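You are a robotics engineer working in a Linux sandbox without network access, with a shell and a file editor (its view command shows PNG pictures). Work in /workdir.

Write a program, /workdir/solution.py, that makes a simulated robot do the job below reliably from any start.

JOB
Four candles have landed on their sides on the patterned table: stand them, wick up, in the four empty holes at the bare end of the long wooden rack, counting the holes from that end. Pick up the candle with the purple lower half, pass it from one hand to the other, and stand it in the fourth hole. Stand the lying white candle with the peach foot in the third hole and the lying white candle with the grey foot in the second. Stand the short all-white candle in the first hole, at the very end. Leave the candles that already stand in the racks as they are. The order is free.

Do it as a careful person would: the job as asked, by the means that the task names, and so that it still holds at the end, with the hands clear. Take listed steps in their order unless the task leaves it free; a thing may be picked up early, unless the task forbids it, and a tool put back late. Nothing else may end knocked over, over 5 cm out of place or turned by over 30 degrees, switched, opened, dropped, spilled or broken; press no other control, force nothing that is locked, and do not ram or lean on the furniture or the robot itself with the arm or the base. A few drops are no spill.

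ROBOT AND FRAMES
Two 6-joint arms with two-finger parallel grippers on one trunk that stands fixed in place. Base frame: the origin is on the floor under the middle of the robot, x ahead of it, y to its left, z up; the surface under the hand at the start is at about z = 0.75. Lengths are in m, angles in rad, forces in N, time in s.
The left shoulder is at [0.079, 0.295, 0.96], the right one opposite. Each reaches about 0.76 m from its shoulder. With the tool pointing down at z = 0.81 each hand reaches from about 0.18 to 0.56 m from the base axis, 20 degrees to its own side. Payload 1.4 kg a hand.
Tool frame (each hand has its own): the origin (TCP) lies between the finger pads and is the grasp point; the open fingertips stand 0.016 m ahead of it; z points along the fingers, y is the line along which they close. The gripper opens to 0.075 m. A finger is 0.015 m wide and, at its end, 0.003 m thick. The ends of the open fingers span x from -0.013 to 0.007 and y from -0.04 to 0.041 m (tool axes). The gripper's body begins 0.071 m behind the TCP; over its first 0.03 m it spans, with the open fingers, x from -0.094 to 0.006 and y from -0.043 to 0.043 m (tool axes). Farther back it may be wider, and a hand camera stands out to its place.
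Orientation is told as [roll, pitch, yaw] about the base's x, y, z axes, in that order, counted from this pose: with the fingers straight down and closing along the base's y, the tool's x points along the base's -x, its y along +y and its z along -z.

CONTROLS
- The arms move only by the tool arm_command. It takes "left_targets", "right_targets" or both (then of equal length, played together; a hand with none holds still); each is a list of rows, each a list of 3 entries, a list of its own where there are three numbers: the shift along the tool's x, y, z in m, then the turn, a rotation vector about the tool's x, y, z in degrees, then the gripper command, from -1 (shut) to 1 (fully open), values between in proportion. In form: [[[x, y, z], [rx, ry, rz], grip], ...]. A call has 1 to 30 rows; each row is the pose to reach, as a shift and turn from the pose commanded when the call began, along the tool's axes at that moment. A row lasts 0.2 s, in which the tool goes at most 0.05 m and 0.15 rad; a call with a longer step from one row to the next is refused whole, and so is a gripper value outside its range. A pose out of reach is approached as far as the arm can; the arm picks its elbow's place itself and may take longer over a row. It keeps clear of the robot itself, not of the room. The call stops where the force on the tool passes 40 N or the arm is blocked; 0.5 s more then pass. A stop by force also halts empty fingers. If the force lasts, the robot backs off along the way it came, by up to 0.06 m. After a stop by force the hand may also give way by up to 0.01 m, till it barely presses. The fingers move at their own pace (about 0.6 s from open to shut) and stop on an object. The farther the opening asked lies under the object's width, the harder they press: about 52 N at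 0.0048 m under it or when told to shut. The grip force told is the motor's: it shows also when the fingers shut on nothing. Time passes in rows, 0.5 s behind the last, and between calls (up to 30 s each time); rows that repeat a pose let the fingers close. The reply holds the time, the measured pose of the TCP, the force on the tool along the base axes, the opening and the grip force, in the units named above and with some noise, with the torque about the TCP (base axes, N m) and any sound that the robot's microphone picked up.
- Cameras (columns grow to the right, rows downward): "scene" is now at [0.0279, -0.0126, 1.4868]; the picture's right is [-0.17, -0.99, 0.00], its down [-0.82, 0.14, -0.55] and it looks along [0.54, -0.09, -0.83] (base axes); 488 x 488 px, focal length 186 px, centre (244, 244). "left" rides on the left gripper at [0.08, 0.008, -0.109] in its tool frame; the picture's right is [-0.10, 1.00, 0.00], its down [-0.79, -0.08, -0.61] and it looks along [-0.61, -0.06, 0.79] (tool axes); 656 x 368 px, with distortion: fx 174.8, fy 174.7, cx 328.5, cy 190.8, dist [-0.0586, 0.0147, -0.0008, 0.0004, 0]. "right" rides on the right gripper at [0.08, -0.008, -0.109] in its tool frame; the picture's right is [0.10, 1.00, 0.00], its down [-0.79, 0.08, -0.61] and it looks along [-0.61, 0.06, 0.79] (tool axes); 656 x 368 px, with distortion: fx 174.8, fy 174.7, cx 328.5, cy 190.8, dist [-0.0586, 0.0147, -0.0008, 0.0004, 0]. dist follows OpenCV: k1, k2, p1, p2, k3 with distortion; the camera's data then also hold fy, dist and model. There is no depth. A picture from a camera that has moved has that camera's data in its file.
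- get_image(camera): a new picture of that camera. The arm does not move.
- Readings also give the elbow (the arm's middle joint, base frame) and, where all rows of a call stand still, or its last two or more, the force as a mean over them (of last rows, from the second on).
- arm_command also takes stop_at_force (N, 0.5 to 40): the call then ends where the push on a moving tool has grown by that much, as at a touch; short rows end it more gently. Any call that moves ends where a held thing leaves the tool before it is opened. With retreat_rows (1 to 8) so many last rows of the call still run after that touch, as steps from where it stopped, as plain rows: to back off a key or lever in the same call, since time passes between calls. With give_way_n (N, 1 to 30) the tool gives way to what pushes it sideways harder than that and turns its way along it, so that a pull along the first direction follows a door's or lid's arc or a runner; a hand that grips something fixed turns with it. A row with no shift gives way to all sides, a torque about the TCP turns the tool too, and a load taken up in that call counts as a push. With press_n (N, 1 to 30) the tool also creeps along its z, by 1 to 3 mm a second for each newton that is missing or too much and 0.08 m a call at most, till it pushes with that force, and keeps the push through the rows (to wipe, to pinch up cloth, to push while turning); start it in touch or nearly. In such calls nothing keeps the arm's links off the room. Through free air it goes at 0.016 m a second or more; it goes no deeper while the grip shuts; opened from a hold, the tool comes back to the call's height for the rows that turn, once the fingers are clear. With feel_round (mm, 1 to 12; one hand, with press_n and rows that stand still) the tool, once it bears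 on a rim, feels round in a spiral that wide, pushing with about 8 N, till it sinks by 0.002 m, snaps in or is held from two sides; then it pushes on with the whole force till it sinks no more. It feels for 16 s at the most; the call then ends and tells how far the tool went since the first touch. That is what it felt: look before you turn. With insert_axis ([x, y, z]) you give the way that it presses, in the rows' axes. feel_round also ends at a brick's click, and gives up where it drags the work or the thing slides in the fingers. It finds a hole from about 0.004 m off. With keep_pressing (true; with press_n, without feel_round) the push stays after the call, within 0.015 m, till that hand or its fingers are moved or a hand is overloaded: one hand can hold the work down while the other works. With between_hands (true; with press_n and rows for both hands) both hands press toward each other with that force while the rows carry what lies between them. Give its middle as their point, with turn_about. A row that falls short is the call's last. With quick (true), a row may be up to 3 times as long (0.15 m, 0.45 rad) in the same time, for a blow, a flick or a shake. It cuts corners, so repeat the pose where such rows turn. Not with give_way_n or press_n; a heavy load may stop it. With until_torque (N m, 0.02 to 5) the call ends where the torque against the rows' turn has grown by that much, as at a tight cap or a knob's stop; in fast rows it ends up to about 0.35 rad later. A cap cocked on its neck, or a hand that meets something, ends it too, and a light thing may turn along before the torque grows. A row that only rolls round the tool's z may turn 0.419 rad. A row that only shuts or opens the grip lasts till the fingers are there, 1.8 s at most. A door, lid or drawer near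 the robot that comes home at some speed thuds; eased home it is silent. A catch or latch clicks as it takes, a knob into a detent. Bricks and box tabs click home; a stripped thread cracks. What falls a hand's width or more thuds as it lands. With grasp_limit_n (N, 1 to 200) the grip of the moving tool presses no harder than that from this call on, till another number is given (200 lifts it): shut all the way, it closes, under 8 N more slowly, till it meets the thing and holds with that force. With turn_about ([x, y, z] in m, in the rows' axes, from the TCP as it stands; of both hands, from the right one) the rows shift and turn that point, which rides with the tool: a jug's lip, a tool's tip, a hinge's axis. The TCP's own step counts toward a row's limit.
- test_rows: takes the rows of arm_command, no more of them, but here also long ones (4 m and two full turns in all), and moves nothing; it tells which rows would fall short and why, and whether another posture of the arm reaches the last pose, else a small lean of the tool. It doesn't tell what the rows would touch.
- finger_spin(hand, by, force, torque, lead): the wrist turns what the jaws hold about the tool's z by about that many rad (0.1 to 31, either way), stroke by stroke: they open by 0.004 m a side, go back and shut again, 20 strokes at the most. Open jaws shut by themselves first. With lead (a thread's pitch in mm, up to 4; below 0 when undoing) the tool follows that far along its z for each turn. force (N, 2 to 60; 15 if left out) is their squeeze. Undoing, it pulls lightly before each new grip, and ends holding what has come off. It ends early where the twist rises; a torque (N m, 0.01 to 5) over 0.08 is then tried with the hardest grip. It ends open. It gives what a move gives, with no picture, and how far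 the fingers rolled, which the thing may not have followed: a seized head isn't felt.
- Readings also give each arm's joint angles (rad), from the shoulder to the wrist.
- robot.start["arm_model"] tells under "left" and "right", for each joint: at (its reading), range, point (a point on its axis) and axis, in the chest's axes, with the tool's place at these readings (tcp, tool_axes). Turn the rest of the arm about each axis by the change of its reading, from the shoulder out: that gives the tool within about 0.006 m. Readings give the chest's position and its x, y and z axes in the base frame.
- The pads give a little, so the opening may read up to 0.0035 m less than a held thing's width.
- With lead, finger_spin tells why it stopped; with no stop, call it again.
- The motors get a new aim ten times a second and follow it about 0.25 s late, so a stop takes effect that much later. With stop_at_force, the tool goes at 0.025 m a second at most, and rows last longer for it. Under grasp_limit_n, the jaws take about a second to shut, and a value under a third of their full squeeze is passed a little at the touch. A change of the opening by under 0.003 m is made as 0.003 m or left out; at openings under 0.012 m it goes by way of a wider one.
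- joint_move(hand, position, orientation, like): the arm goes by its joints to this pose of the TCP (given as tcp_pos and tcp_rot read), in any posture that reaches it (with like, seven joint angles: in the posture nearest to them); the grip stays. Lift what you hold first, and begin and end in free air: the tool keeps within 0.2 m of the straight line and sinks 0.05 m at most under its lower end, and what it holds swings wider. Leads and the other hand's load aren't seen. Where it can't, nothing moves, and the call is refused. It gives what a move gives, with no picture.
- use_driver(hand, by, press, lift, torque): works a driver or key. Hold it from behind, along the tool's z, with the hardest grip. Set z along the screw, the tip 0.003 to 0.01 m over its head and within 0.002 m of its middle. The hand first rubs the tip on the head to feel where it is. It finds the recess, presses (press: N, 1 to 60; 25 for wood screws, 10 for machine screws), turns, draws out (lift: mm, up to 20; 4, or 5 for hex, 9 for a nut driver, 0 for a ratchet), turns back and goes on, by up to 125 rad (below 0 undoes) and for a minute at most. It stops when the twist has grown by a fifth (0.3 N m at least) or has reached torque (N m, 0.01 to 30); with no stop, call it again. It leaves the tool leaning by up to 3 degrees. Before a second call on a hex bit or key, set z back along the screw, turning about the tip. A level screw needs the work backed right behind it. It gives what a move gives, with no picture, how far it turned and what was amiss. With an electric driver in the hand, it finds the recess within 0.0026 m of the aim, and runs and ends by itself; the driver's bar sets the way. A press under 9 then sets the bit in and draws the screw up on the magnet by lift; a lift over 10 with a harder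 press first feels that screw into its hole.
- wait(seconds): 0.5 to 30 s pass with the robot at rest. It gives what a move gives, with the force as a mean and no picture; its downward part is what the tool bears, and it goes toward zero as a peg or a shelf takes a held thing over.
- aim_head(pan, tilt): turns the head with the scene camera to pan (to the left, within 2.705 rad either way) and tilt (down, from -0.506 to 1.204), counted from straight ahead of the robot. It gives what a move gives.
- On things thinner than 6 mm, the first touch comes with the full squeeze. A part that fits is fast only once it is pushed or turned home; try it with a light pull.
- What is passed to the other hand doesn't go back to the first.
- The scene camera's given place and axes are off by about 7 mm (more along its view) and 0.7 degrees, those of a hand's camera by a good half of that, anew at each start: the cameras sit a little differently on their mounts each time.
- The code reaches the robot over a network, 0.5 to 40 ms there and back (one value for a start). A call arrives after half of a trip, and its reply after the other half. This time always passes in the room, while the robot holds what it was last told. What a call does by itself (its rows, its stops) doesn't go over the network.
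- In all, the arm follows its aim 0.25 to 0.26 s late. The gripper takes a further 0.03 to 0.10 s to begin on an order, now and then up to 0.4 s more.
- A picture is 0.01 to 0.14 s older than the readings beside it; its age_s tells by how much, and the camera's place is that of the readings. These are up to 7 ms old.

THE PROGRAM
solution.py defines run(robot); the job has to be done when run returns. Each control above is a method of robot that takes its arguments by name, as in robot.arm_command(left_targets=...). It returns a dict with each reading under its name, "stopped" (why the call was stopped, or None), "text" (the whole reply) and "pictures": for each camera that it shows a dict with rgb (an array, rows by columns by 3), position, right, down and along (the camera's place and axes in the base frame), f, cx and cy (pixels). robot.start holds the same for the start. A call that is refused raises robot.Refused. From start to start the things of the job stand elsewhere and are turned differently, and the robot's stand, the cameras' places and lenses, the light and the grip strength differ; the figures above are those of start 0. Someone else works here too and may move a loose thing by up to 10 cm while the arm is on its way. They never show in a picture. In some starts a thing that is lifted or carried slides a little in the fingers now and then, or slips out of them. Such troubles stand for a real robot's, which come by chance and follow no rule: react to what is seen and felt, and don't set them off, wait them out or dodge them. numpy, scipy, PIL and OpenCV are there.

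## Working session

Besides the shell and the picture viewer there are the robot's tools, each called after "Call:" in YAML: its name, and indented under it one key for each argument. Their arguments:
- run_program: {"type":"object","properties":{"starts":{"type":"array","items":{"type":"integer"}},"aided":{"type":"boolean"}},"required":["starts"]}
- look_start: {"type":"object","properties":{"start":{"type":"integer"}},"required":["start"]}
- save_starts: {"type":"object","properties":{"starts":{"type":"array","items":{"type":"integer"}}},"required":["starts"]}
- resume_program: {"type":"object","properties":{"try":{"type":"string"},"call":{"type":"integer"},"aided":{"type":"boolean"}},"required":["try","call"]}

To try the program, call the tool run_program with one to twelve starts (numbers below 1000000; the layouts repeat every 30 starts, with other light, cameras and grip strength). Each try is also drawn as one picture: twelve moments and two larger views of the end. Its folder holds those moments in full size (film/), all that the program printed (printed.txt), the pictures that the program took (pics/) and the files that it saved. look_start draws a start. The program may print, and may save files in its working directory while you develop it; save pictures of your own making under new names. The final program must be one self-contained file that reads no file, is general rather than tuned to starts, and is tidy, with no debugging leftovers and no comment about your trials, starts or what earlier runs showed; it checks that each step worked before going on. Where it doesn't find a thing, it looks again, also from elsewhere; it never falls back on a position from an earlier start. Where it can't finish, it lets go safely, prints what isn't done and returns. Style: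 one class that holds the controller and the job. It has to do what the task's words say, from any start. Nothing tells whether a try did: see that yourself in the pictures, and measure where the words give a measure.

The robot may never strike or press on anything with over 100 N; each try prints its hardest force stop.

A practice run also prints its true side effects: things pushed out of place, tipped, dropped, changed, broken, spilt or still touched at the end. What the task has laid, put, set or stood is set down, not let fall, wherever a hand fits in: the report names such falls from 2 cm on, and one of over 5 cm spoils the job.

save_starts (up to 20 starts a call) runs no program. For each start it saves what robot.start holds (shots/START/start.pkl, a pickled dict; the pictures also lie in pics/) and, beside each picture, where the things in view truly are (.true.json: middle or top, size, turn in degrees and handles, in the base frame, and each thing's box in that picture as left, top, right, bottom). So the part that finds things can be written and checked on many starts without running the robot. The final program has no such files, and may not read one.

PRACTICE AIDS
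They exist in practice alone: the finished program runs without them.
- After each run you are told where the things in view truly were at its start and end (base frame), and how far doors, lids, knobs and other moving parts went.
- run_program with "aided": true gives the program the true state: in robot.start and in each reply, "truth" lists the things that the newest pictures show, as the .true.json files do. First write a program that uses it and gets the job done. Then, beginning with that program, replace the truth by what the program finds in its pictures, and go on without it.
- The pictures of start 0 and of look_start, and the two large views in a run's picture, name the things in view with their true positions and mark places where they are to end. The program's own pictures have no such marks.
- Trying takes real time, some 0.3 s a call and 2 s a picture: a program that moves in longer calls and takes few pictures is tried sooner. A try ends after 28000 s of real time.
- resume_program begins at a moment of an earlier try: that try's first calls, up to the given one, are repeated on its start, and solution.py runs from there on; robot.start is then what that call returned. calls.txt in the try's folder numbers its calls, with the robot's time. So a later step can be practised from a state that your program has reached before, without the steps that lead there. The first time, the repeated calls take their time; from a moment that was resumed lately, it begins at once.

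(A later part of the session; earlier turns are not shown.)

```bash
cd /workdir; cat dev/p1_vision.py
```

```text
"""Stands four fallen candles in the four end holes of a wooden rack.

The head camera maps the patterned tablecloth once. Every picture of a hand camera is then
registered against that map (near the rack: against the rack), which tells where the hand truly
is. All poses are (position, rotation matrix) in the frame of that map unless they are called
readings or commands. A candle's pose is (middle of its foot, unit vector from foot to wick).
"""
import functools
import itertools
from types import SimpleNamespace

import cv2
import numpy as np
from scipy import ndimage
from scipy.spatial.transform import Rotation

TABLE_Z = 0.75
UP = np.array([0.0, 0.0, 1.0])
FINGERS_DOWN = np.diag([-1.0, 1.0, -1.0])
SIDE = {"left": 1, "right": -1}
OTHER = {"left": "right", "right": "left"}

# Candles: length of the wax, colour bands as (colour, upper end) and hole, counted from 0.
RADIUS = 0.011
TIP_LENGTH = 0.024
CANDLES = {
    "short": SimpleNamespace(length=0.162, bands=[], hole=0),
    "grey": SimpleNamespace(length=0.214, bands=[("grey", 0.062)], hole=1),
    "peach": SimpleNamespace(length=0.214, bands=[("peach", 0.071)], hole=2),
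    "purple": SimpleNamespace(length=0.216, bands=[("purple", 0.072), ("lilac", 0.156)], hole=3),
}
# The back row comes first, so that no hand has to reach between two standing candles.
ORDER = ("short", "peach", "grey", "purple")
TRIES = 7
ROUNDS = 24

# The rack's frame: origin on its top face, in the middle beside the first hole; x runs along it.
RACK_HEIGHT = 0.047
RACK_HALF_WIDTH = 0.035
RACK_END = -0.039
RACK_TOP_Z = TABLE_Z + RACK_HEIGHT
HOLE_RADIUS = 0.012
HOLE_DEPTH = 0.024
HOLE_PITCH = 0.05
HOLE_STAGGER = 0.015
HOLES_USED = 6
FULL_HOLES = 16

# The plate that the arms stand on, and where a hand waits out of the head camera's way.
PLATE = ((-0.2, 0.16), (-0.42, 0.42), (0.86, 0.9))
PARK = np.array([0.25, 0.45, 1.0])

WRIST = np.array([-0.044, 0.0, -0.1663])
FULL_OPENING = 0.075
GRASP_OPENING = 0.05
RELEASE_OPENING = 0.04
HELD_WIDTHS = (0.015, 0.027)
# As a candle's foot takes load, the soft wrist slides it onward; so it is aimed short of the hole.
SHORT_BY = 0.002

# The part of the table that is mapped, and the size of the map's cells.
MAP_FROM = np.array([0.1, -0.7])
MAP_TO = np.array([1.1, 0.7])
CELL = 0.002
WORK_AREA = ((0.18, -0.5), (0.7, 0.5))
LEAST_SCORE = 0.1


# ---------------------------------------------------------------- geometry

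def turn(vector):
    return Rotation.from_rotvec(vector).as_matrix()


def turn_vector(matrix):
    return Rotation.from_matrix(matrix).as_rotvec()


def norm(v):
    return np.sqrt(np.sum(np.square(v), axis=-1))


def unit(v):
    return v / np.maximum(norm(v), 1e-9)[..., None]


def dot(a, b):
    return np.sum(a * b, axis=-1)


def level(yaw):
    """The horizontal unit vector(s) at this heading."""
    return np.stack([np.cos(yaw), np.sin(yaw), np.zeros_like(yaw)], -1)


def heading(v):
    return np.arctan2(v[1], v[0])


def ramp(x, zero, one):
    return np.clip((x - zero) / (one - zero), 0, 1)


def segment_distance(points, a, b):
    t = np.clip(dot(points - a, b - a) / dot(b - a, b - a), 0, 1)
    return norm(points - a - t[..., None] * (b - a))


def box_distance(points, low, high):
    out = np.maximum(np.subtract(low, points), np.subtract(points, high))
    return norm(np.maximum(out, 0)) + np.minimum(out.max(-1), 0)


def box_corners(*spans):
    return np.array(list(itertools.product(*spans)))


def candle_points(name, candle, count=2):
    """Evenly spaced points on a candle's axis, from its foot to its tip."""
    return candle.foot + np.linspace(0, CANDLES[name].length, count)[:, None] * candle.axis


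def climb(score, start, steps, rounds=4):
    """Pattern search for the highest batch score, halving the steps each round."""
    moves = np.array(list(itertools.product((0, -1, 1), repeat=len(start)))) * steps
    best = np.array(start, float)
    for halving in range(rounds):
        for _ in range(6):
            values = score(best + moves / 2 ** halving)
            k = int(np.argmax(values))
            best = best + moves[k] / 2 ** halving
            if k == 0:
                break
    return best, float(values[k])


# ---------------------------------------------------------------- pictures

def sample(image, pixels):
    """Bilinear look-up at (column, row) places; zero outside the image."""
    shape = pixels.shape[:-1]
    count = int(np.prod(shape))
    flat = np.zeros((count // 1024 * 1024 + 1024, 2), np.float32)
    flat[:count] = np.clip(pixels.reshape(-1, 2), -9, 9999)
    out = cv2.remap(image, flat.reshape(-1, 1024, 2), None, cv2.INTER_LINEAR)
    return out.reshape((-1,) + image.shape[2:])[:count].reshape(shape + image.shape[2:])


def make_view(picture):
    axes = np.array([picture["right"], picture["down"], picture["along"]]).T
    rgb = cv2.GaussianBlur(picture["rgb"].astype(np.float32), (0, 0), 0.6)
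    return SimpleNamespace(
        rgb=rgb, p=np.array(picture["position"], float), R=Rotation.from_matrix(axes).as_matrix(),
        focal=np.array([picture["f"], picture.get("fy", picture["f"])]),
        centre=np.array([picture["cx"], picture["cy"]]) - 0.5,
        dist=np.array(picture.get("dist", np.zeros(5)), float),
        free=np.pad(np.ones(np.subtract(rgb.shape[:2], 4), np.float32), 2))


def project(view, points):
    q = (points - view.p) @ view.R
    x, y = np.moveaxis(np.clip(q[..., :2] / np.maximum(q[..., 2:], 1e-3), -4, 4), -1, 0)
    k1, k2, p1, p2, k3 = view.dist
    r2 = x * x + y * y
    k = 1 + r2 * (k1 + r2 * (k2 + r2 * k3))
    bent = np.stack([x * k + 2 * p1 * x * y + p2 * (r2 + 2 * x * x),
                     y * k + p1 * (r2 + 2 * y * y) + 2 * p2 * x * y], -1)
    return bent * view.focal + view.centre


def camera_rays(view, pixels):
    bent = ((pixels - view.centre) / view.focal).reshape(-1, 1, 2)
    xy = cv2.undistortPointsIter(bent, np.eye(3), view.dist, None, None, (3, 30, 1e-9))[:, 0]
    return unit(np.c_[xy, np.ones(len(xy))])


def hide(view, corners, margin):
    """Marks the convex body with these corners as blocking the view."""
    corners = corners[unit(corners - view.p) @ view.R[:, 2] > 0.2]
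    if len(corners):
        hull = cv2.convexHull(np.round(project(view, corners)).astype(np.int32))
        cv2.fillConvexPoly(view.free, hull, 0)
        cv2.polylines(view.free, [hull], True, 0, 2 * margin + 1)


def table_pixels(view, reach):
    """Every other pixel that looks at the table within reach, with its ray in camera axes."""
    rows, columns = view.free.shape
    pixels = np.mgrid[0:columns:2, 0:rows:2].reshape(2, -1).T
    rays = camera_rays(view, pixels)
    fall = -(rays @ view.R[2])
    keep = (fall > max(0.2, (view.p[2] - TABLE_Z) / reach)) & (view.free[pixels[:, 1], pixels[:, 0]] > 0)
    return pixels[keep], rays[keep]


def tealness(rgb):
    cool = (rgb[..., 1] + rgb[..., 2]) / 2
    return (cool - rgb[..., 0]) / (cool + rgb[..., 0] + 10)


def balance(view, reach):
    """Takes the cloth's white and teal as the picture's colour references."""
    pixels, _ = table_pixels(view, reach)
    if len(pixels) < 200:
        pixels = np.argwhere(view.free > 0)[::5, ::-1]
    teal, light = tealness(view.rgb), view.rgb.mean(2)
    lit = light > 0.25 * np.percentile(light, 90)
    near_teal = cv2.dilate(((teal > 0.1) & lit).astype(np.uint8), np.ones((13, 13))) > 0
    on_cloth = (near_teal & lit)[pixels[:, 1], pixels[:, 0]]
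    if on_cloth.sum() > 100:
        pixels = pixels[on_cloth]
    colours = view.rgb[pixels[:, 1], pixels[:, 0]]
    darkest = colours.min(1)
    view.white = np.median(colours[darkest >= np.percentile(darkest, 80)], axis=0) + 1
    view.colour = (view.rgb * (200 / view.white)).astype(np.float32)
    view.full_teal = max(0.08, np.percentile(tealness(colours * (200 / view.white)), 90))


def shades(view, colour):
    """Lightness (white is 1), teal (the cloth's is 1), the red and blue cast against green, and
    glare (1 where the picture is overexposed)."""
    r, g, b = np.moveaxis(colour + 5, -1, 0)
    brightest = np.maximum(colour[..., 0] * view.white[0], colour[..., 2] * view.white[2]) / 200
    return SimpleNamespace(light=(r + g + b - 15) / 600, teal=tealness(colour) / view.full_teal,
                           red=(r - g) / (r + g), blue=(b - g) / (b + g), glare=ramp(brightest, 246, 253))


def woodness(s):
    return ramp(-s.blue, 0.015, 0.04) * ramp(s.red, -0.02, 0.0) * ramp(s.red + s.blue, 0.06, 0.02)


# ---------------------------------------------------------------- the cloth

def cloth_pattern(view):
    """The pattern (0 white, 1 teal) and where the picture has the cloth's colours at all."""
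    s = shades(view, view.colour)
    fits = (s.light > 0.25) & (s.light + s.teal > 0.5) & (s.teal > -0.15) & (s.teal < 1.6)
    return np.clip(s.teal, 0, 1).astype(np.float32), fits & (np.abs(s.blue) < 0.06)


def plane_grid(low, high, z, cell):
    x, y = np.meshgrid(np.arange(low[0], high[0], cell), np.arange(low[1], high[1], cell))
    return np.stack([x, y, np.full_like(x, z)], -1)


def map_cloth(view):
    """The pattern, its slopes and its validity over the table, from blurred to sharp."""
    pixels = project(view, plane_grid(MAP_FROM, MAP_TO, TABLE_Z, CELL))
    pattern, fits = cloth_pattern(view)
    pattern, fits = sample(pattern, pixels), sample(fits.astype(np.float32), pixels) > 0.99
    valid = fits.copy()
    for tone in (pattern > 0.7, pattern < 0.3):
        valid &= ndimage.distance_transform_edt(~(fits & tone)) * CELL < 0.025
    layers = []
    for blur in (3.0, 1.7, 0.8):
        smooth = cv2.GaussianBlur(pattern, (0, 0), blur)
        dy, dx = np.gradient(smooth, CELL)
        layers.append(np.dstack([smooth, dx, dy, valid]).astype(np.float32))
    return layers


def register_on_cloth(view, cloth, pivot, spread):
    """Corrects the view's pose by the pattern, trying turns of up to spread degrees about the
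    pivot. Leaves the view alone and returns False if the pattern doesn't match."""
    pixels, rays = table_pixels(view, 0.6)
    pattern, fits = cloth_pattern(view)
    keep = cv2.erode(fits.astype(np.uint8), np.ones((5, 5)))[pixels[:, 1], pixels[:, 0]] > 0
    if keep.sum() < 1500:
        return False
    rays, seen = rays[keep], pattern[pixels[keep, 1], pixels[keep, 0]]
    few = slice(None, None, len(rays) // 1500)

    def look_up(p, R, part, layer):
        d = rays[part] @ R.T
        d *= (TABLE_Z - p[2]) / np.minimum(d[:, 2:], -0.02)
        return sample(cloth[layer], ((p + d)[:, :2] - MAP_FROM) / CELL), d

    def match(pose, layer):
        m, _ = look_up(*pose, few, layer)
        return np.mean(m[:, 3] * (m[:, 0] - 0.45) * (seen[few] - 0.45))

    def refine(pose, part, layers):
        p, R = pose
        for layer in layers:
            m, d = look_up(p, R, part, layer)
            error = m[:, 0] - seen[part]
            slope = np.c_[m[:, 1:3], dot(m[:, 1:3], d[:, :2]) / max(p[2] - TABLE_Z, 0.01)]
            J = np.c_[slope, np.cross(d, slope)]
            weight = (m[:, 3] > 0.99) / (1 + (error / 0.35) ** 2) ** 2
            normal = J.T @ (J * weight[:, None]) + np.diag([1e3] * 3 + [10] * 3)
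            step = -1.3 * np.linalg.solve(normal, J.T @ (weight * error))
            p, R = p + step[:3], turn(step[3:]) @ R
        return p, R

    angles = np.radians(np.arange(-spread, spread + 1, 2))
    turns = turn(list(itertools.product(angles, repeat=3)))
    guesses = [(pivot + Q @ (view.p - pivot), Q @ view.R) for Q in turns]
    guesses.sort(key=lambda pose: -match(pose, 0))
    guesses = [refine(pose, few, [0] * 6 + [1] * 4) for pose in guesses[:spread + 2]]
    p, R = refine(max(guesses, key=lambda pose: match(pose, 2)), slice(None), [1] * 2 + [2] * 8)
    m, _ = look_up(p, R, slice(None), 2)
    valid = m[:, 3] > 0.99
    view.match = np.corrcoef(m[valid, 0], seen[valid])[0, 1] if valid.sum() > 1000 else 0  #DEV
    if valid.sum() < 1000 or not np.corrcoef(m[valid, 0], seen[valid])[0, 1] > 0.75:
        return False
    view.p, view.R = p, R
    return True


# ---------------------------------------------------------------- candles in pictures

def colour_misfit(name, s, body_light):
    """0 where the shades could be this colour of wax, up to 1 where they cannot."""
    tinted = ramp(np.abs(s.blue), 0.03, 0.06) + ramp(s.red, 0.035, 0.07)
    darker, pink = s.light / body_light, ramp(s.red - s.blue, 0, 0.04)
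    if name == "white":
        misfit = tinted + ramp(s.teal, 0.15, 0.5) + ramp(darker, 0.8, 0.55)
    elif name == "grey":
        misfit = tinted + ramp(s.teal, 0.45, 0.75) + ramp(darker, 0.82, 0.95)
    elif name == "peach":
        misfit = ramp(s.red + (0.5 - 1.3 * s.glare) * s.blue, 0.05, 0.015) + ramp(s.blue, 0.0, 0.04)
    elif name == "lilac":
        misfit = ramp(s.blue + 0.04 * s.glare, 0.05, 0.015) + ramp(s.red + 0.015 * s.glare, 0.015, -0.01) + pink
    else:
        misfit = ramp(s.blue + 0.05 * s.glare, 0.15, 0.08) + ramp(s.red, 0.04, 0.0) + pink
    return np.minimum(misfit + ramp(s.light, 0.3, 0.2), 1)


def candle_score(view, name, foot, axis):
    """How well each of a batch of poses fits the picture: outline contrast, less edges across
    the wax and wrong colour. What is hidden counts for nothing. About 0.3 is a clear match."""
    kind = CANDLES[name]
    foot, axis = np.atleast_2d(foot)[:, None], np.atleast_2d(axis)[:, None]
    along = np.arange(0.002, kind.length, 0.003)
    into_tip = ramp(along, kind.length - TIP_LENGTH, kind.length)
    radius = (RADIUS * (1 - into_tip ** 2.2))[:, None]
    offset = view.p - foot
    height = dot(offset, axis)[..., None]
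    toward, distance = unit(offset - height * axis), norm(offset - height * axis)[..., None]
    across = np.cross(axis, toward)
    middle = foot + along[:, None] * axis
    pixel = np.maximum((middle - view.p) @ view.R[:, 2], 0.02)[..., None] / view.focal[0]

    def step(first, second):
        size = colour_step(first, second)
        return size / (size + 0.1)

    def contrast(inner, outer, core):
        a, b = project(view, inner), project(view, outer)
        seen = sample(view.free, project(view, core)) * sample(view.free, b)
        return ((step(sample(view.colour, a), sample(view.colour, b)) - 0.3) * seen).sum(1)

    tangent = middle + toward * radius ** 2 / distance
    half = radius * np.sqrt(np.maximum(1 - (radius / distance) ** 2, 0))
    total = sum(contrast(tangent + side * (half - pixel), tangent + side * (half + pixel), middle) / 2
                for side in (across, -across))
    angles = np.linspace(-1, 1, 9)[:, None]
    rim = foot + (RADIUS - 0.0005) * (np.sin(angles) * across + np.cos(angles) * toward * np.sign(height))
    total += contrast(rim + axis * pixel[:, :1], rim - axis * pixel[:, :1], foot) * 0.7

    lines = np.array([-0.5, 0, 0.5])[:, None, None, None]
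    inside = project(view, middle + (lines * across + 0.8 * toward) * radius)
    colours, free = sample(view.colour, inside), sample(view.free, inside)
    body = along > (kind.bands[0][1] if kind.bands else 0)
    body_light = (colours.mean(-1) * free)[..., body].sum((0, 2)) / 200 + 0.9
    body_light /= free[..., body].sum((0, 2)) + 1
    lower = 0
    for colour, upper in kind.bands + [("white", kind.length)]:
        band = (along > lower) & (along <= upper)
        wax, seen = colours[:, :, band], free[..., band]
        misfit = colour_misfit(colour, shades(view, wax), body_light[:, None])
        edges = np.maximum(step(wax[:, :, :-3], wax[:, :, 1:-2]) - 0.3, 0) * seen[..., 2:-1]
        total -= (misfit * seen).mean(0).sum(1) + edges.mean(0).sum(1)
        lower = upper + 0.006
    return total / len(along)


def fit_lying(view, name, candle):
    """The best-fitting pose on the table within about a centimetre, with its score."""
    half, yaw = CANDLES[name].length / 2, heading(candle.axis)
    middle = np.r_[(candle.foot + half * candle.axis)[:2], TABLE_Z + RADIUS]
    pixel = norm(middle - view.p) / view.focal[0]

    def pose(x):
        axes = level(yaw + x[:, 2] / half)
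        return middle + x[:, 1:2] * level(yaw + np.pi / 2) + (x[:, :1] - half) * axes, axes

    def score(x):
        return candle_score(view, name, *pose(x))

    shifts = np.linspace(-0.008, 0.008, 2 * int(0.005 / pixel) + 3)
    tries = box_corners([0], shifts, shifts)
    tries = tries[np.argmax(score(tries))] + box_corners(np.arange(-0.03, 0.03, 0.7 * pixel), [0], [0])
    best, value = climb(score, tries[np.argmax(score(tries))], [0.7 * pixel] * 3, 3)
    foot, axis = pose(best[None])
    return SimpleNamespace(foot=foot[0], axis=axis[0], score=value)


def fit_pinched(view, name, candle, pinch, normal):
    """The best-fitting pose, with its score, of a candle that may have slid and turned between
    two fingers, which pinch it at this point along this normal."""
    def pose(x):
        turns = turn(x[:, 2:] / 0.15 * normal)
        shifts = x[:, :1] * candle.axis + x[:, 1:2] * np.cross(normal, candle.axis)
        return pinch + turns @ (candle.foot - pinch) + shifts, turns @ candle.axis

    def score(x):
        return candle_score(view, name, *pose(x)) - np.abs(x) @ [3, 3, 1]

    tries = box_corners([0], np.arange(-0.009, 0.01, 0.0015), np.arange(-0.051, 0.052, 0.0015))
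    best, value = climb(score, tries[np.argmax(score(tries))], [0.002, 0.001, 0.001], 3)
    foot, axis = pose(best[None])
    view.fitted = best  #DEV
    return SimpleNamespace(foot=foot[0], axis=axis[0], score=value)


def colour_step(first, second):
    return norm(first - second) / (norm(first + second) / 2 + 40)


def trace_foot(view, candle, shown, play):
    """From close by, the candle's pose after centring it between its two edges (within play)
    and following it to the first edge across it. So much of it above the foot is shown. None if
    those edges aren't there."""
    axis, offset = candle.axis, view.p - candle.foot
    toward, distance = unit(offset - offset @ axis * axis), norm(offset - offset @ axis * axis)
    across, pixel = np.cross(axis, toward), -offset @ view.R[:, 2] / view.focal[0]

    def change(points, way):
        return colour_step(*(sample(view.colour, project(view, points + step * way)) for step in (pixel, -pixel)))

    line = candle.foot + toward * RADIUS ** 2 / distance + np.arange(0.003, shown, 0.001)[:, None] * axis
    shifts, swells = np.arange(-play, play, 0.0002), np.arange(-0.0014, 0.0011, 0.0002)
    edges = [np.tanh(change(line + (shifts[:, None] + side * (RADIUS + swells))[..., None, None] * across, across) / 0.3).mean(-1)
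             for side in (-1, 1)]
    best = np.unravel_index(np.argmax(edges[0] + edges[1]), edges[0].shape)
    foot = candle.foot + shifts[best[0]] * across

    slides, angles = np.arange(min(shown, 0.025), -0.025, -0.0002), np.linspace(-0.8, 0.8, 15)[:, None]
    rim = (RADIUS - 0.0005) * (np.sin(angles) * across + np.cos(angles) * toward * np.sign(offset @ axis))
    steps = np.tanh(change(foot + rim + slides[:, None, None] * axis, axis) / 0.3).mean(-1)
    peaks = np.flatnonzero((steps == ndimage.maximum_filter(steps, 9)) & (steps > 0.13))
    view.traced = (shifts[best[0]] * 1000, swells[best[1]] * 1000, edges[0][best], edges[1][best], slides[peaks[:2]] * 1000.1, steps[peaks[:2]], steps[:40].max())  #DEV
    if not len(peaks) or edges[0][best] + edges[1][best] < 0.3:
        return None
    passed = np.cumsum(steps[peaks] - 0.1) - (steps[peaks] - 0.1)
    likely = np.minimum(steps[peaks], 0.35) - passed - 15 * np.minimum(np.abs(slides[peaks]), 0.008)
    return SimpleNamespace(foot=foot + slides[peaks[np.argmax(likely)]] * axis, axis=axis)


def find_lying(view, name, rack):
    """The likeliest poses, with their scores, of a candle that lies on the table."""
    kind, cell = CANDLES[name], 0.003
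    grid = plane_grid(np.subtract(WORK_AREA[0], 0.12), np.add(WORK_AREA[1], 0.12), TABLE_Z + RADIUS, cell)
    pixels = project(view, grid)
    s, free = shades(view, sample(view.colour, pixels)), sample(view.free, pixels)
    blocked = rack_distance(rack, grid) < 0
    bands = kind.bands + [("white", kind.length - 0.008)]
    fits = [((0.3 - colour_misfit(colour, s, 0.95) - blocked) * free).astype(np.float32) for colour, _ in bands]
    beside = (np.clip(s.teal, 0, 1) * free).astype(np.float32)
    size = int(kind.length / 2 / cell) + 3
    offsets = plane_grid([-size] * 2, [size + 0.5] * 2, 0, 1.0) * cell
    best, best_yaw = np.full(free.shape, -np.inf), np.zeros(free.shape)
    for yaw in np.radians(np.arange(0, 360 if kind.bands else 180, 4)):
        along = offsets @ level(yaw) + kind.length / 2
        across = np.abs(offsets @ level(yaw + np.pi / 2))
        flanks = ((along > 0) & (along < kind.length) & (np.abs(across - 0.02) < 0.004)).astype(np.float32)
        core = ramp(across, 0.008, 0.005) * (along > 0) * (along <= bands[-1][1])
        value, lower = 0.25 * np.minimum(cv2.filter2D(beside, -1, flanks / flanks.sum()), 0.4), 0
        for fit, (_, upper) in zip(fits, bands):
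            value += cv2.filter2D(fit, -1, (core * (along > lower) * (along <= upper) / core.sum()))
            lower = upper
        best_yaw[value > best] = yaw
        best = np.maximum(best, value)
    best[box_distance(grid[..., :2], *WORK_AREA) > 0] = -np.inf
    found = []
    for _ in range(4):
        peak = np.unravel_index(np.argmax(best), best.shape)
        fits = [fit_lying(view, name, SimpleNamespace(foot=grid[peak] - axis * kind.length / 2, axis=axis))
                for axis in (level(best_yaw[peak]), -level(best_yaw[peak]))]
        found.append(max(fits, key=lambda fit: fit.score))
        found[-1].reverse = min(fit.score for fit in fits)  #DEV
        best[norm(grid - grid[peak]) < 0.02] = -np.inf
    return found


def tell_apart(options):
    """Of each candle's possible poses, those that together explain the most without overlapping."""
    def overlap(first, second):
        return np.sum(segment_distance(candle_points(*first, 10), *candle_points(*second)) < RADIUS) > 3

    def worth(choice):
        if any(overlap(*pair) for pair in itertools.combinations(choice.items(), 2)):
            return -1
        return sum((fit.score - LEAST_SCORE) * CANDLES[name].length for name, fit in choice.items())

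    likely = [[None] + [fit for fit in fits if fit.score > LEAST_SCORE] for fits in options.values()]
    return max(({name: fit for name, fit in zip(options, fits) if fit} for fits in itertools.product(*likely)), key=worth)
```

```bash
cd /workdir; cat dev/p2_rack.py; cat dev/build.py dev/ed.py dev/n.sh dev/ins.py dev/shim.py
```

```text
# ---------------------------------------------------------------- the rack in pictures

def make_rack(x, y, yaw, mirror):
    """One or a batch of rack frames; with mirror -1 the first hole lies right of the middle line."""
    along = level(yaw)
    axes = np.stack([along, np.cross(UP, along) * np.asarray(mirror)[..., None], along * 0 + UP], -2)
    return SimpleNamespace(origin=np.stack([x, y, x * 0 + RACK_TOP_Z], -1), axes=axes)


def on_rack(rack, points):
    return rack.origin[..., None, :] + np.asarray(points) @ rack.axes


def rack_distance(rack, points, start=RACK_END, height=0):
    """Each point's distance from the rack, or from the space above it from start on."""
    local = (points - rack.origin) @ rack.axes.T
    return box_distance(local, [start, -RACK_HALF_WIDTH, -1], [2, RACK_HALF_WIDTH, height])


def hole_ring(hole, radius, count):
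    """Points round a hole's mouth, in the rack's frame."""
    middle = [hole * HOLE_PITCH, HOLE_STAGGER * (-1) ** hole, 0]
    return middle + radius * level((np.arange(count) + 0.5) * 2 * np.pi / count)


def hole_mouth(rack, hole):
    return on_rack(rack, hole_ring(hole, 0, 1))[0]


def hole_darkness(view, rack, hole):
    """0 if the hole is hidden or as light as the wood round it, 1 if it is black."""
    inner, outer = (project(view, on_rack(rack, hole_ring(hole, r, 8))) for r in (0.006, 0.017))
    seen = sample(view.free, outer)
    wood = (dot(sample(view.colour, outer).max(-1), seen) / (seen.sum(-1) + 0.01))[..., None]
    dark = np.maximum(wood - sample(view.colour, inner).max(-1), 0) / (wood + 20)
    return np.mean(dark * sample(view.free, inner), -1)


def rack_score(view, rack, empty):
    """How well rack poses fit the picture: dark holes in a strip of wood that ends beside them."""
    near = np.sign(dot(view.p - rack.origin, rack.axes[..., 1, :]))[..., None, None]

    def wood(*spans):
        pixels = project(view, on_rack(rack, box_corners(*spans) * np.where([0, 1, 0], near, 1)))
        return np.mean((woodness(shades(view, sample(view.colour, pixels))) - 0.5) * sample(view.free, pixels), -1)

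    lengthwise, crosswise = np.arange(RACK_END + 0.006, 0.2, 0.015), np.linspace(-0.028, 0.028, 7)
    sides = (wood(lengthwise, [-0.03, 0.03], [0]) * 2 - wood(lengthwise, [-0.041], [0])
             - wood(lengthwise, [0.041], [-RACK_HEIGHT]))
    end = wood([RACK_END + 0.006], crosswise, [0]) - wood([RACK_END - 0.008, RACK_END - 0.025], crosswise, [0])
    holes = np.mean([hole_darkness(view, rack, hole) for hole in empty], 0)
    return holes + 0.25 * (sides + end)


def find_rack(view, empty, mirrors, height_leeway=1e-6):
    """Tries every dark spot in wood as one of the empty holes. None if there is no rack."""
    grid = plane_grid(MAP_FROM, MAP_TO, RACK_TOP_Z, CELL)
    s = shades(view, sample(view.colour, project(view, grid)))
    spot = ndimage.gaussian_filter(s.light, 8) - ndimage.gaussian_filter(s.light, 2.5)
    spot *= ndimage.gaussian_filter(woodness(s) * ramp(s.light, 0.4, 0.7), 8)
    peaks = np.flatnonzero(spot == ndimage.maximum_filter(spot, 15))
    spots = grid.reshape(-1, 3)[peaks[np.argsort(-spot.flat[peaks])[:16]]]
    yaws = np.radians(np.arange(0, 360, 2.5))
    guesses = []
    for mirror, hole in itertools.product(mirrors, {min(empty), max(empty)}):
        offsets = on_rack(make_rack(yaws * 0, yaws * 0, yaws, mirror), hole_ring(hole, 0, 1))[:, 0]
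        poses = np.vstack([np.c_[(place - offsets)[:, :2], yaws] for place in spots])

        def score(x):
            return rack_score(view, make_rack(*x.T, mirror), empty)

        for start in poses[np.argsort(-score(poses))[:3]]:
            pose, value = climb(score, start, [0.002, 0.002, 0.02], 3)
            guesses.append((value, make_rack(*pose, mirror)))
    value, rack = max(guesses, key=lambda guess: guess[0])
    dark = [hole for hole in range(HOLES_USED) if hole_darkness(view, rack, hole) > 0.4]
    leeway = [0.03, 0.03, height_leeway, 1e-6, 1e-6, 0.1]
    motion, agreeing, _ = align_rack(view, rack, dark, rack.origin, leeway, (4, 3, 3, 2, 2))
    view.rack_score = value  #DEV
    if value < 0.7 or agreeing < 12:
        return None
    return SimpleNamespace(origin=rack.origin + motion[:3], axes=rack.axes @ turn(motion[3:]).T)


def rack_edges(view, rack, empty):
    """Points on the rack's edges and hole rims, points just off the wood beside them, points
    farther along the same edge, and which of them belong to empty holes."""
    eye = (view.p - rack.origin) @ rack.axes.T
    near = np.sign(eye[1]) * (RACK_HALF_WIDTH - 0.001)
    rows = []
    for x in np.r_[RACK_END + 0.005:0.26:0.005, 0.26:0.5:0.02]:
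        rows.append(([x, -near, 0], [0, -near, 0], [1, 0, 0], 0))
        rows.append(([x, near, 0], [0, near, 0], [1, 0, 0], 0))
        rows.append(([x, near, 0.001 - RACK_HEIGHT], [0, near, 0], [1, 0, 0], 0))
    for t in np.linspace(0.1, 0.9, 16):
        if eye[0] > RACK_END:
            rows.append(([RACK_END + 0.001, near * (2 * t - 1), 0], [-1, 0, 0], [0, 1, 0], 0))
        side = near if eye[0] > RACK_END else -near
        rows.append(([RACK_END + 0.001, side, -RACK_HEIGHT * t], [-1, 0, 0], UP, 0))
    for hole in range(HOLES_USED):
        for point in hole_ring(hole, HOLE_RADIUS, 24):
            inward = hole_ring(hole, 0, 1)[0] - point
            if hole in empty or unit(inward[:2]) @ unit((point - eye)[:2]) > 0.4:
                rows.append((point, inward, np.cross(UP, inward), hole in empty))
    points, outward, onward, is_hole = (np.array(column, float) for column in zip(*rows))
    return (on_rack(rack, points), on_rack(rack, points + 1e-4 * unit(outward)),
            on_rack(rack, points + 1e-4 * unit(onward)), is_hole > 0)


def wood_edges(view, at, normal, is_hole, reach):
    """How far along each normal, within reach pixels, the wood ends, and how surely (0 to 1)."""
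    steps = np.arange(-reach - 2, reach + 2.1, 0.5)
    pixels = at[:, None] + steps[:, None] * normal[:, None]
    colours, free = sample(view.colour, pixels), sample(view.free, pixels) > 0.99
    s = shades(view, colours)
    change = norm(colours[:, 2:-4] - colours[:, 4:-2]) / (norm(colours).max(1)[:, None] + 40)
    change += 2 * np.maximum(s.blue[:, 4:-2] - s.blue[:, 2:-4], 0) * ~is_hole[:, None]
    # The inside of a hole is dark wood, which doesn't count.
    lit = ramp(s.light / (s.light.max(1)[:, None] + 0.01), 0.5, 0.7)
    strength = change * (woodness(s) * np.where(is_hole[:, None], lit, 1))[:, :-6] * free[:, :-6] * free[:, 6:]
    steps = steps[3:-3]
    peak = steps[np.argmax(np.minimum(strength, 0.07 + 0.3 * strength) * (1 - 0.4 * (steps / reach) ** 2), 1)]
    for _ in range(2):
        share = change ** 2 * ramp(np.abs(steps - peak[:, None]), 2.0, 1.5)
        peak = share @ steps / (share.sum(1) + 1e-9)
    return peak, ramp(strength.max(1), 0.025, 0.07) * free[:, 3:-3][:, np.abs(steps) < 2].all(1)


def align_rack(view, rack, empty, pivot, leeway, reaches):
    """The shift and turn about the pivot (6 numbers, each held back by its leeway) that lay the
    rack's edges onto those in the picture, sought within ever fewer pixels; then how many points
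    agree, on the rims of empty holes and in all."""
    points, outside, onward, is_hole = rack_edges(view, rack, empty)

    def pixels(where, motion):
        return project(view, (where - pivot) @ turn(motion[3:6]).T + pivot + motion[:3])

    motion = np.zeros(8)
    for reach in reaches:
        at = pixels(points, motion)
        normal = unit(pixels(onward, motion) - at) @ [[0, 1], [-1, 0]]
        normal *= np.sign(dot(normal, pixels(outside, motion) - at))[:, None]
        offset, trust = wood_edges(view, at, normal, is_hole, reach)
        slopes = [dot(pixels(points, motion + 1e-5 * e) - at, normal) / 1e-5 for e in np.eye(8)[:6]]
        # The last two unknowns are the pixels by which glare widens the wood.
        J = np.column_stack(slopes + [is_hole, ~is_hole])
        stiffness, step = 1 / np.r_[leeway, 0.5, 0.3] ** 2, np.zeros(8)
        for width in (0.6 * reach, 0.4 * reach, 0.3 * reach):
            error = offset - J[:, 6:] @ motion[6:]
            weight = trust * np.where(is_hole, 1, 0.3) / (1 + ((error - J @ step) / width) ** 2) ** 2
            step = np.linalg.solve(J.T @ (J * weight[:, None]) + np.diag(stiffness),
                                   J.T @ (weight * error) - stiffness * motion)
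        motion += step
    view.debug = (at, at + normal * offset[:, None], weight, motion)  #DEV
    agree = trust * (np.abs(offset) < 1.2)
    return motion[:6], agree[is_hole].sum(), agree.sum()


def register_on_rack(view, rack, empty, pivot, spread):
    """Corrects the view's pose by the rack. With a spread, shifts of up to that many metres and
    some turns about the pivot are tried. Leaves the view alone and returns False if the rack
    doesn't match."""
    def attempt(swing):
        axes, origin = rack.axes @ turn(swing).T, pivot + turn(swing) @ (rack.origin - pivot)
        shifts = box_corners(*[np.linspace(-spread, spread, 1 + int(spread / 0.002))] * 3)
        scores = rack_score(view, SimpleNamespace(origin=origin + shifts, axes=axes), empty)
        shift = shifts[np.argmax(scores - 5 * norm(shifts))]
        guess = SimpleNamespace(origin=origin + shift, axes=axes)
        reaches = (16, 12, 9, 6, 4, 3, 2, 2) if spread else (6, 4, 3, 2, 2)
        motion, on_holes, in_all = align_rack(view, guess, empty, pivot + shift, [0.006] * 3 + [0.02] * 3, reaches)
        return in_all + 2 * on_holes, on_holes, shift + motion[:3], turn(motion[3:]) @ turn(swing)

    swings = np.vstack([np.zeros((1, 3))] + [box_corners(*[(-0.035, 0.035)] * 3)] * (spread > 0))
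    agreeing, on_holes, shift, swing = max(map(attempt, swings), key=lambda result: result[0])
    view.match = round(on_holes) * 1000 + round(agreeing)  #DEV
    if agreeing < 110 or (spread and on_holes < 10):
        return False
    view.p, view.R = pivot + (view.p - pivot - shift) @ swing, swing.T @ view.R
    return True
import glob,sys
s=''.join(open(f).read() for f in sorted(glob.glob('/workdir/dev/p[0-9]_*.py')))
if 'final' in sys.argv: s=''.join(l for l in s.splitlines(True) if '#DEV' not in l)
else:
    s+=open('/workdir/dev/shim.py').read()
    for f in sys.argv[1:]: s+=open(f).read()
compile(s,'s','exec'); open('/workdir/solution.py','w').write(s); print(len(s.splitlines()),'lines')
def sub(f,*pairs):
    f='/workdir/dev/'+f; s=open(f).read()
    for a,b in zip(pairs[::2],pairs[1::2]):
        if isinstance(a,tuple):
            assert s.count(a[0])==1,(a[0],s.count(a[0])); i=s.index(a[0]); j=s.index(a[1],i+1) if a[1] else len(s); s=s[:i]+b+s[j:]
        else:
            assert s.count(a)==1,(a,s.count(a)); s=s.replace(a,b)
    open(f,'w').write(s)
# n.sh RUN pattern [from to]
f=$(ls -d /workdir/runs/$1 | tail -1)/notes.txt
awk -v a=${3:-0} -v b=${4:-99999} '{c=substr($1,2)+0} c>=a && c<=b' $f | grep -E "$2" | cut -c1-170
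# per insertion summary
import sys,re,glob
for run in sorted(sum((glob.glob(f'/workdir/runs/{r}') for r in sys.argv[1:]),[])):
    cur=None; name=None
    for l in open(run+'/notes.txt'):
        w=l.split()
        if len(w)<3: continue
        if w[2]=='plan': name=w[3]+' '+w[4][0]; 
        if w[2]=='stage': cur=dict(c=w[0]+' '+w[1],hov=0,ent=0,t=0,n=[],touch='',st=w[3],errs=[])
        if not cur: continue
        if w[2]=='ins':
            cur['hov']+=1; cur['n'].append(int(w[w.index('n')+1])); m=re.search(r'err \[(.*)\]',l)
            if m: cur['errs'].append([round(float(x)) for x in m.group(1).split()])
            cur['tilt']=(round(float(re.search(r'tilt \[(\S+)',l).group(1))),w[-1])
        if w[2]=='held': cur['ent']+=1; cur['t']=int(w[4])
        if w[2]=='touch': cur['touch']=w[3]
        if w[2] in('seated','PRINT'):
            print(run.split('start')[1],cur['c'],name,'hov',cur['hov']-cur['ent'],'ent',cur['ent'],'t',cur['t'],cur['touch'][:4],'n',min(cur['n']+[99]),max(cur['n']+[0]),'err',cur['errs'][:1]+cur['errs'][-1:],cur.get('tilt'),' '.join(w[3:])[:45]); cur=None


# ======== development recorder
import pickle, copy, traceback, sys
np.set_printoptions(precision=3, suppress=True, linewidth=250)
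LOG, NOTES, LAST, CALLS, TRUTH = [], [], {}, [], {}
TN={'short':'short candle','grey':'grey dipped candle','peach':'peach dipped candle','purple':'lilac dipped candle'}
HN=['last free rack hole','fifth free rack hole','fourth free rack hole','third free rack hole']
def _f(a):
    if isinstance(a,(float,np.floating)): return f'{a:.3f}'
    if isinstance(a,np.ndarray): return '['+' '.join(f'{x:.1f}' if abs(a).max()>1.05 else f'{x:.3f}' for x in a.ravel())+']'
    if isinstance(a,tuple): return '('+' '.join(map(_f,a))+')'
    return str(a)
def note(*a):
    NOTES.append(f'c{len(CALLS)} p{len(LOG)-1} '+' '.join(map(_f,a)))
    open('notes.txt','a').write(NOTES[-1]+'\n')
_print=print
def print(*a): note('PRINT',*a); _print(*a)
def record(job,camera,view):
    st={k:copy.deepcopy(v) for k,v in vars(job).items() if k not in('robot','state','cloth')}
    LOG.append(dict(cam=camera,pic=LAST['pic'],truth=LAST['truth'],call=len(CALLS),job=st,tag=[f.name for f in traceback.extract_stack()[-6:-2]],
                    r={k:v for k,v in job.state.items() if k not in('pictures','arm_model')}))
def note_insertion(job,hand,view,mouth):
    c=job.carried(hand); name=job.arms[hand].carries; o=['ins',(c.foot-mouth)*1000,'tilt',np.degrees(c.axis[:2])*1.0001,'n',int(getattr(view,'match',0)),'lag',round(job.lag(hand)*1000)]
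    T={t['name']:t for t in LAST['truth'] or []}; h=HN[CANDLES[name].hole]
    if TN[name] in T and h in TRUTH:
        t=T[TN[name]]; e=c.foot+c.axis*t['size'][2]/2-mouth-(np.array(t['centre'])-TRUTH[h]['top']-[0,0,0.024]); o+=['err',e*1000.01,'truetilt',t['tilt']]
    note(*o)
class Recorder:
    def __init__(s,robot):
        s._r=robot; s.Refused=robot.Refused; s.start={k:v for k,v in robot.start.items() if k!='truth'}
    def __getattr__(s,name):
        def call(**kw):
            r=dict(getattr(s._r,name)(**kw)); truth=r.pop('truth',None)
            CALLS.append((name,kw,{k:v for k,v in r.items() if k!='pictures'}))
            if name=='get_image':
                LAST.update(pic=r['pictures'][kw['camera']],truth=truth); TRUTH.update({t['name']:t for t in truth or []})
            extra={k:v for k,v in r.items() if k not in s.start and 'allow' not in k and 'mean' not in k and k!='taken'}
            if extra or r.get('stopped'): note('REPLY',r.get('stopped'),extra)
            return r
        return call
def run(robot):
    try: CandleJob(Recorder(robot)).run()
    except Exception: print(traceback.format_exc()[-900:])
    finally: pickle.dump(LOG,open('log.pkl','wb')); pickle.dump(CALLS,open('moves.pkl','wb'))
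```

```bash
cd /workdir; ls runs | tail -12; python dev/ins.py '012_*' '013_*'
```

```text
008_start19
009_start7
010_start7
011_start7
012_start0
012_start1
012_start7
013_start12
013_start19
013_start2
013_start3
013_start7
0 c33 p10 short l hov 3 ent 0 t 0  n 21 30 err [[2, -1, -1], [0, -1, 0]] (5, '5') [2.0 0.3 -23.8] 0.007
0 c83 p23 peach r hov 3 ent 0 t 0  n 63 70 err [[2, 0, 0], [1, 0, -1]] (4, '4') [2.8 0.4 -25.1] 0.006
0 c115 p31 grey l hov 3 ent 0 t 0  n 26 40 err [[-1, -1, 1], [0, -1, 1]] (4, '4') [1.1 -0.8 -23.9] 0.007
0 c170 p49 purple r hov 2 ent 0 t 0  n 31 38 err [[0, -1, 0], [0, 0, 0]] (5, '4') [-0.5 -0.9 -24.8] 0.006
1 c19 p6 short r hov 2 ent 0 t 0  n 96 104 err [[-1, 0, -1], [0, 1, -2]] (5, '5') [1.1 1.4 -25.2] 0.006
1 c68 p18 peach r hov 3 ent 0 t 0  n 57 59 err [[1, 1, 0], [2, 1, -1]] (4, '4') [1.5 0.7 -25.3] 0.006
1 c100 p26 grey l hov 3 ent 0 t 0  n 24 30 err [[1, 0, -1], [0, 0, 0]] (4, '4') [1.5 -2.3 -24.4] 0.006
1 c145 p39 purple r hov 2 ent 0 t 0  n 13 35 err [[10, -6, -8], [2, -1, 0]] (5, '5') [2.6 -1.9 -24.8] 0.006
7 c16 p5 short r hov 3 ent 0 t 0  n 99 117 err [[-2, -2, 0], [-2, -2, 1]] (4, '4') [1.9 0.7 -23.0] 0.008
7 c48 p13 peach l hov 3 ent 0 t 0  n 34 50 err [[1, 0, -1], [1, 1, 0]] (4, '4') [0.9 0.9 -23.9] 0.007
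7 c78 p21 grey l hov 3 ent 0 t 0  n 24 25 err [[-2, 0, 1], [-1, 0, 0]] (4, '5') [-0.3 -0.8 -24.1] 0.007
7 c123 p34 purple r hov 16 ent 0 t 0 -1.5 n 0 16 err [[-1, -2, 2], [2, 3, 0]] (2, '2') Setback: the candle doesn't go into its hole
7 c237 p60 purple l hov 2 ent 0 t 0  n 33 33 err [[0, 0, -1], [1, 0, 0]] (4, '4') [2.0 0.6 -24.5] 0.006
12 c16 p5 short r hov 3 ent 7 t 0  n 93 116 err [[-1, -1, 1], [0, 1, 0]] (6, '6') [1.7 -0.1 -24.5] 0.006
12 c51 p20 peach l hov 4 ent 7 t 0  n 27 59 err [[2, 0, 0], [2, 0, 0]] (6, '6') [1.8 2.0 -24.1] 0.007
12 c88 p36 grey r hov 2 ent 8 t 0  n 47 72 err [[1, 0, 0], [1, 0, 0]] (6, '6') [3.1 1.6 -24.2] 0.006
12 c137 p56 purple r hov 4 ent 23 t 17 7.40 n 0 18 err [[2, 8, -1], [2, 7, 1]] (6, '8') [5.6 -0.0 -23.6] 0.007
19 c16 p5 short r hov 3 ent 9 t 0  n 93 117 err [[1, 1, 0], [-1, -1, 0]] (6, '6') [2.0 -0.2 -23.7] 0.007
2 c24 p8 short r hov 5 ent 8 t 0  n 94 111 err [[-2, -1, 0], [0, -2, 0]] (6, '6') [2.9 1.1 -23.3] 0.007
2 c65 p26 peach l hov 3 ent 6 t 0  n 37 62 err [[1, 0, 0], [1, 1, 0]] (6, '6') [-0.2 0.6 -24.5] 0.006
2 c101 p41 grey r hov 3 ent 28 t 18 0.00 n 46 72 err [[-3, -1, 0], [-4, -1, 0]] (5, '7') [3.2 0.2 -23.6] 0.007
2 c192 p82 purple r hov 3 ent 7 t 0  n 23 28 err [[2, -1, 0], [2, 0, -1]] (6, '6') [0.3 -0.2 -25.5] 0.005
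3 c16 p5 short r hov 2 ent 9 t 0  n 80 102 err [[0, -1, 0], [1, 0, 0]] (6, '6') [1.2 1.5 -24.5] 0.006
3 c53 p21 peach l hov 3 ent 9 t 0  n 37 57 err [[1, 1, 0], [1, 0, -1]] (7, '6') [2.4 -1.5 -25.3] 0.005
3 c101 p41 grey l hov 4 ent 7 t 0  n 37 51 err [[2, 0, 0], [0, 0, -1]] (6, '5') [2.3 -1.2 -24.7] 0.006
3 c166 p66 purple r hov 3 ent 8 t 0  n 23 31 err [[2, -1, 0], [2, -1, 0]] (6, '6') [2.7 -1.5 -25.9] 0.005
7 c16 p5 short r hov 3 ent 7 t 0  n 94 117 err [[-1, -1, 0], [0, 0, -2]] (6, '7') [0.7 0.1 -25.7] 0.005
7 c51 p20 peach l hov 3 ent 7 t 0  n 35 53 err [[-2, 0, -1], [-1, 0, 0]] (6, '7') [0.7 1.1 -24.2] 0.006
7 c86 p35 grey l hov 3 ent 10 t 0  n 14 24 err [[-8, 1, 2], [-8, 2, 2]] (5, '11') [1.7 0.5 -23.3] 0.007
7 c141 p58 purple r hov 5 ent 39 t 30 11.2 n 19 28 err [[0, 3, 1], [11, -1, -5]] (5, '5') Setback: the candle doesn't go into its hole
7 c248 p108 purple l hov 3 ent 8 t 0  n 23 39 err [[1, 0, 1], [2, 0, 0]] (6, '6') [2.2 1.8 -24.8] 0.006
```

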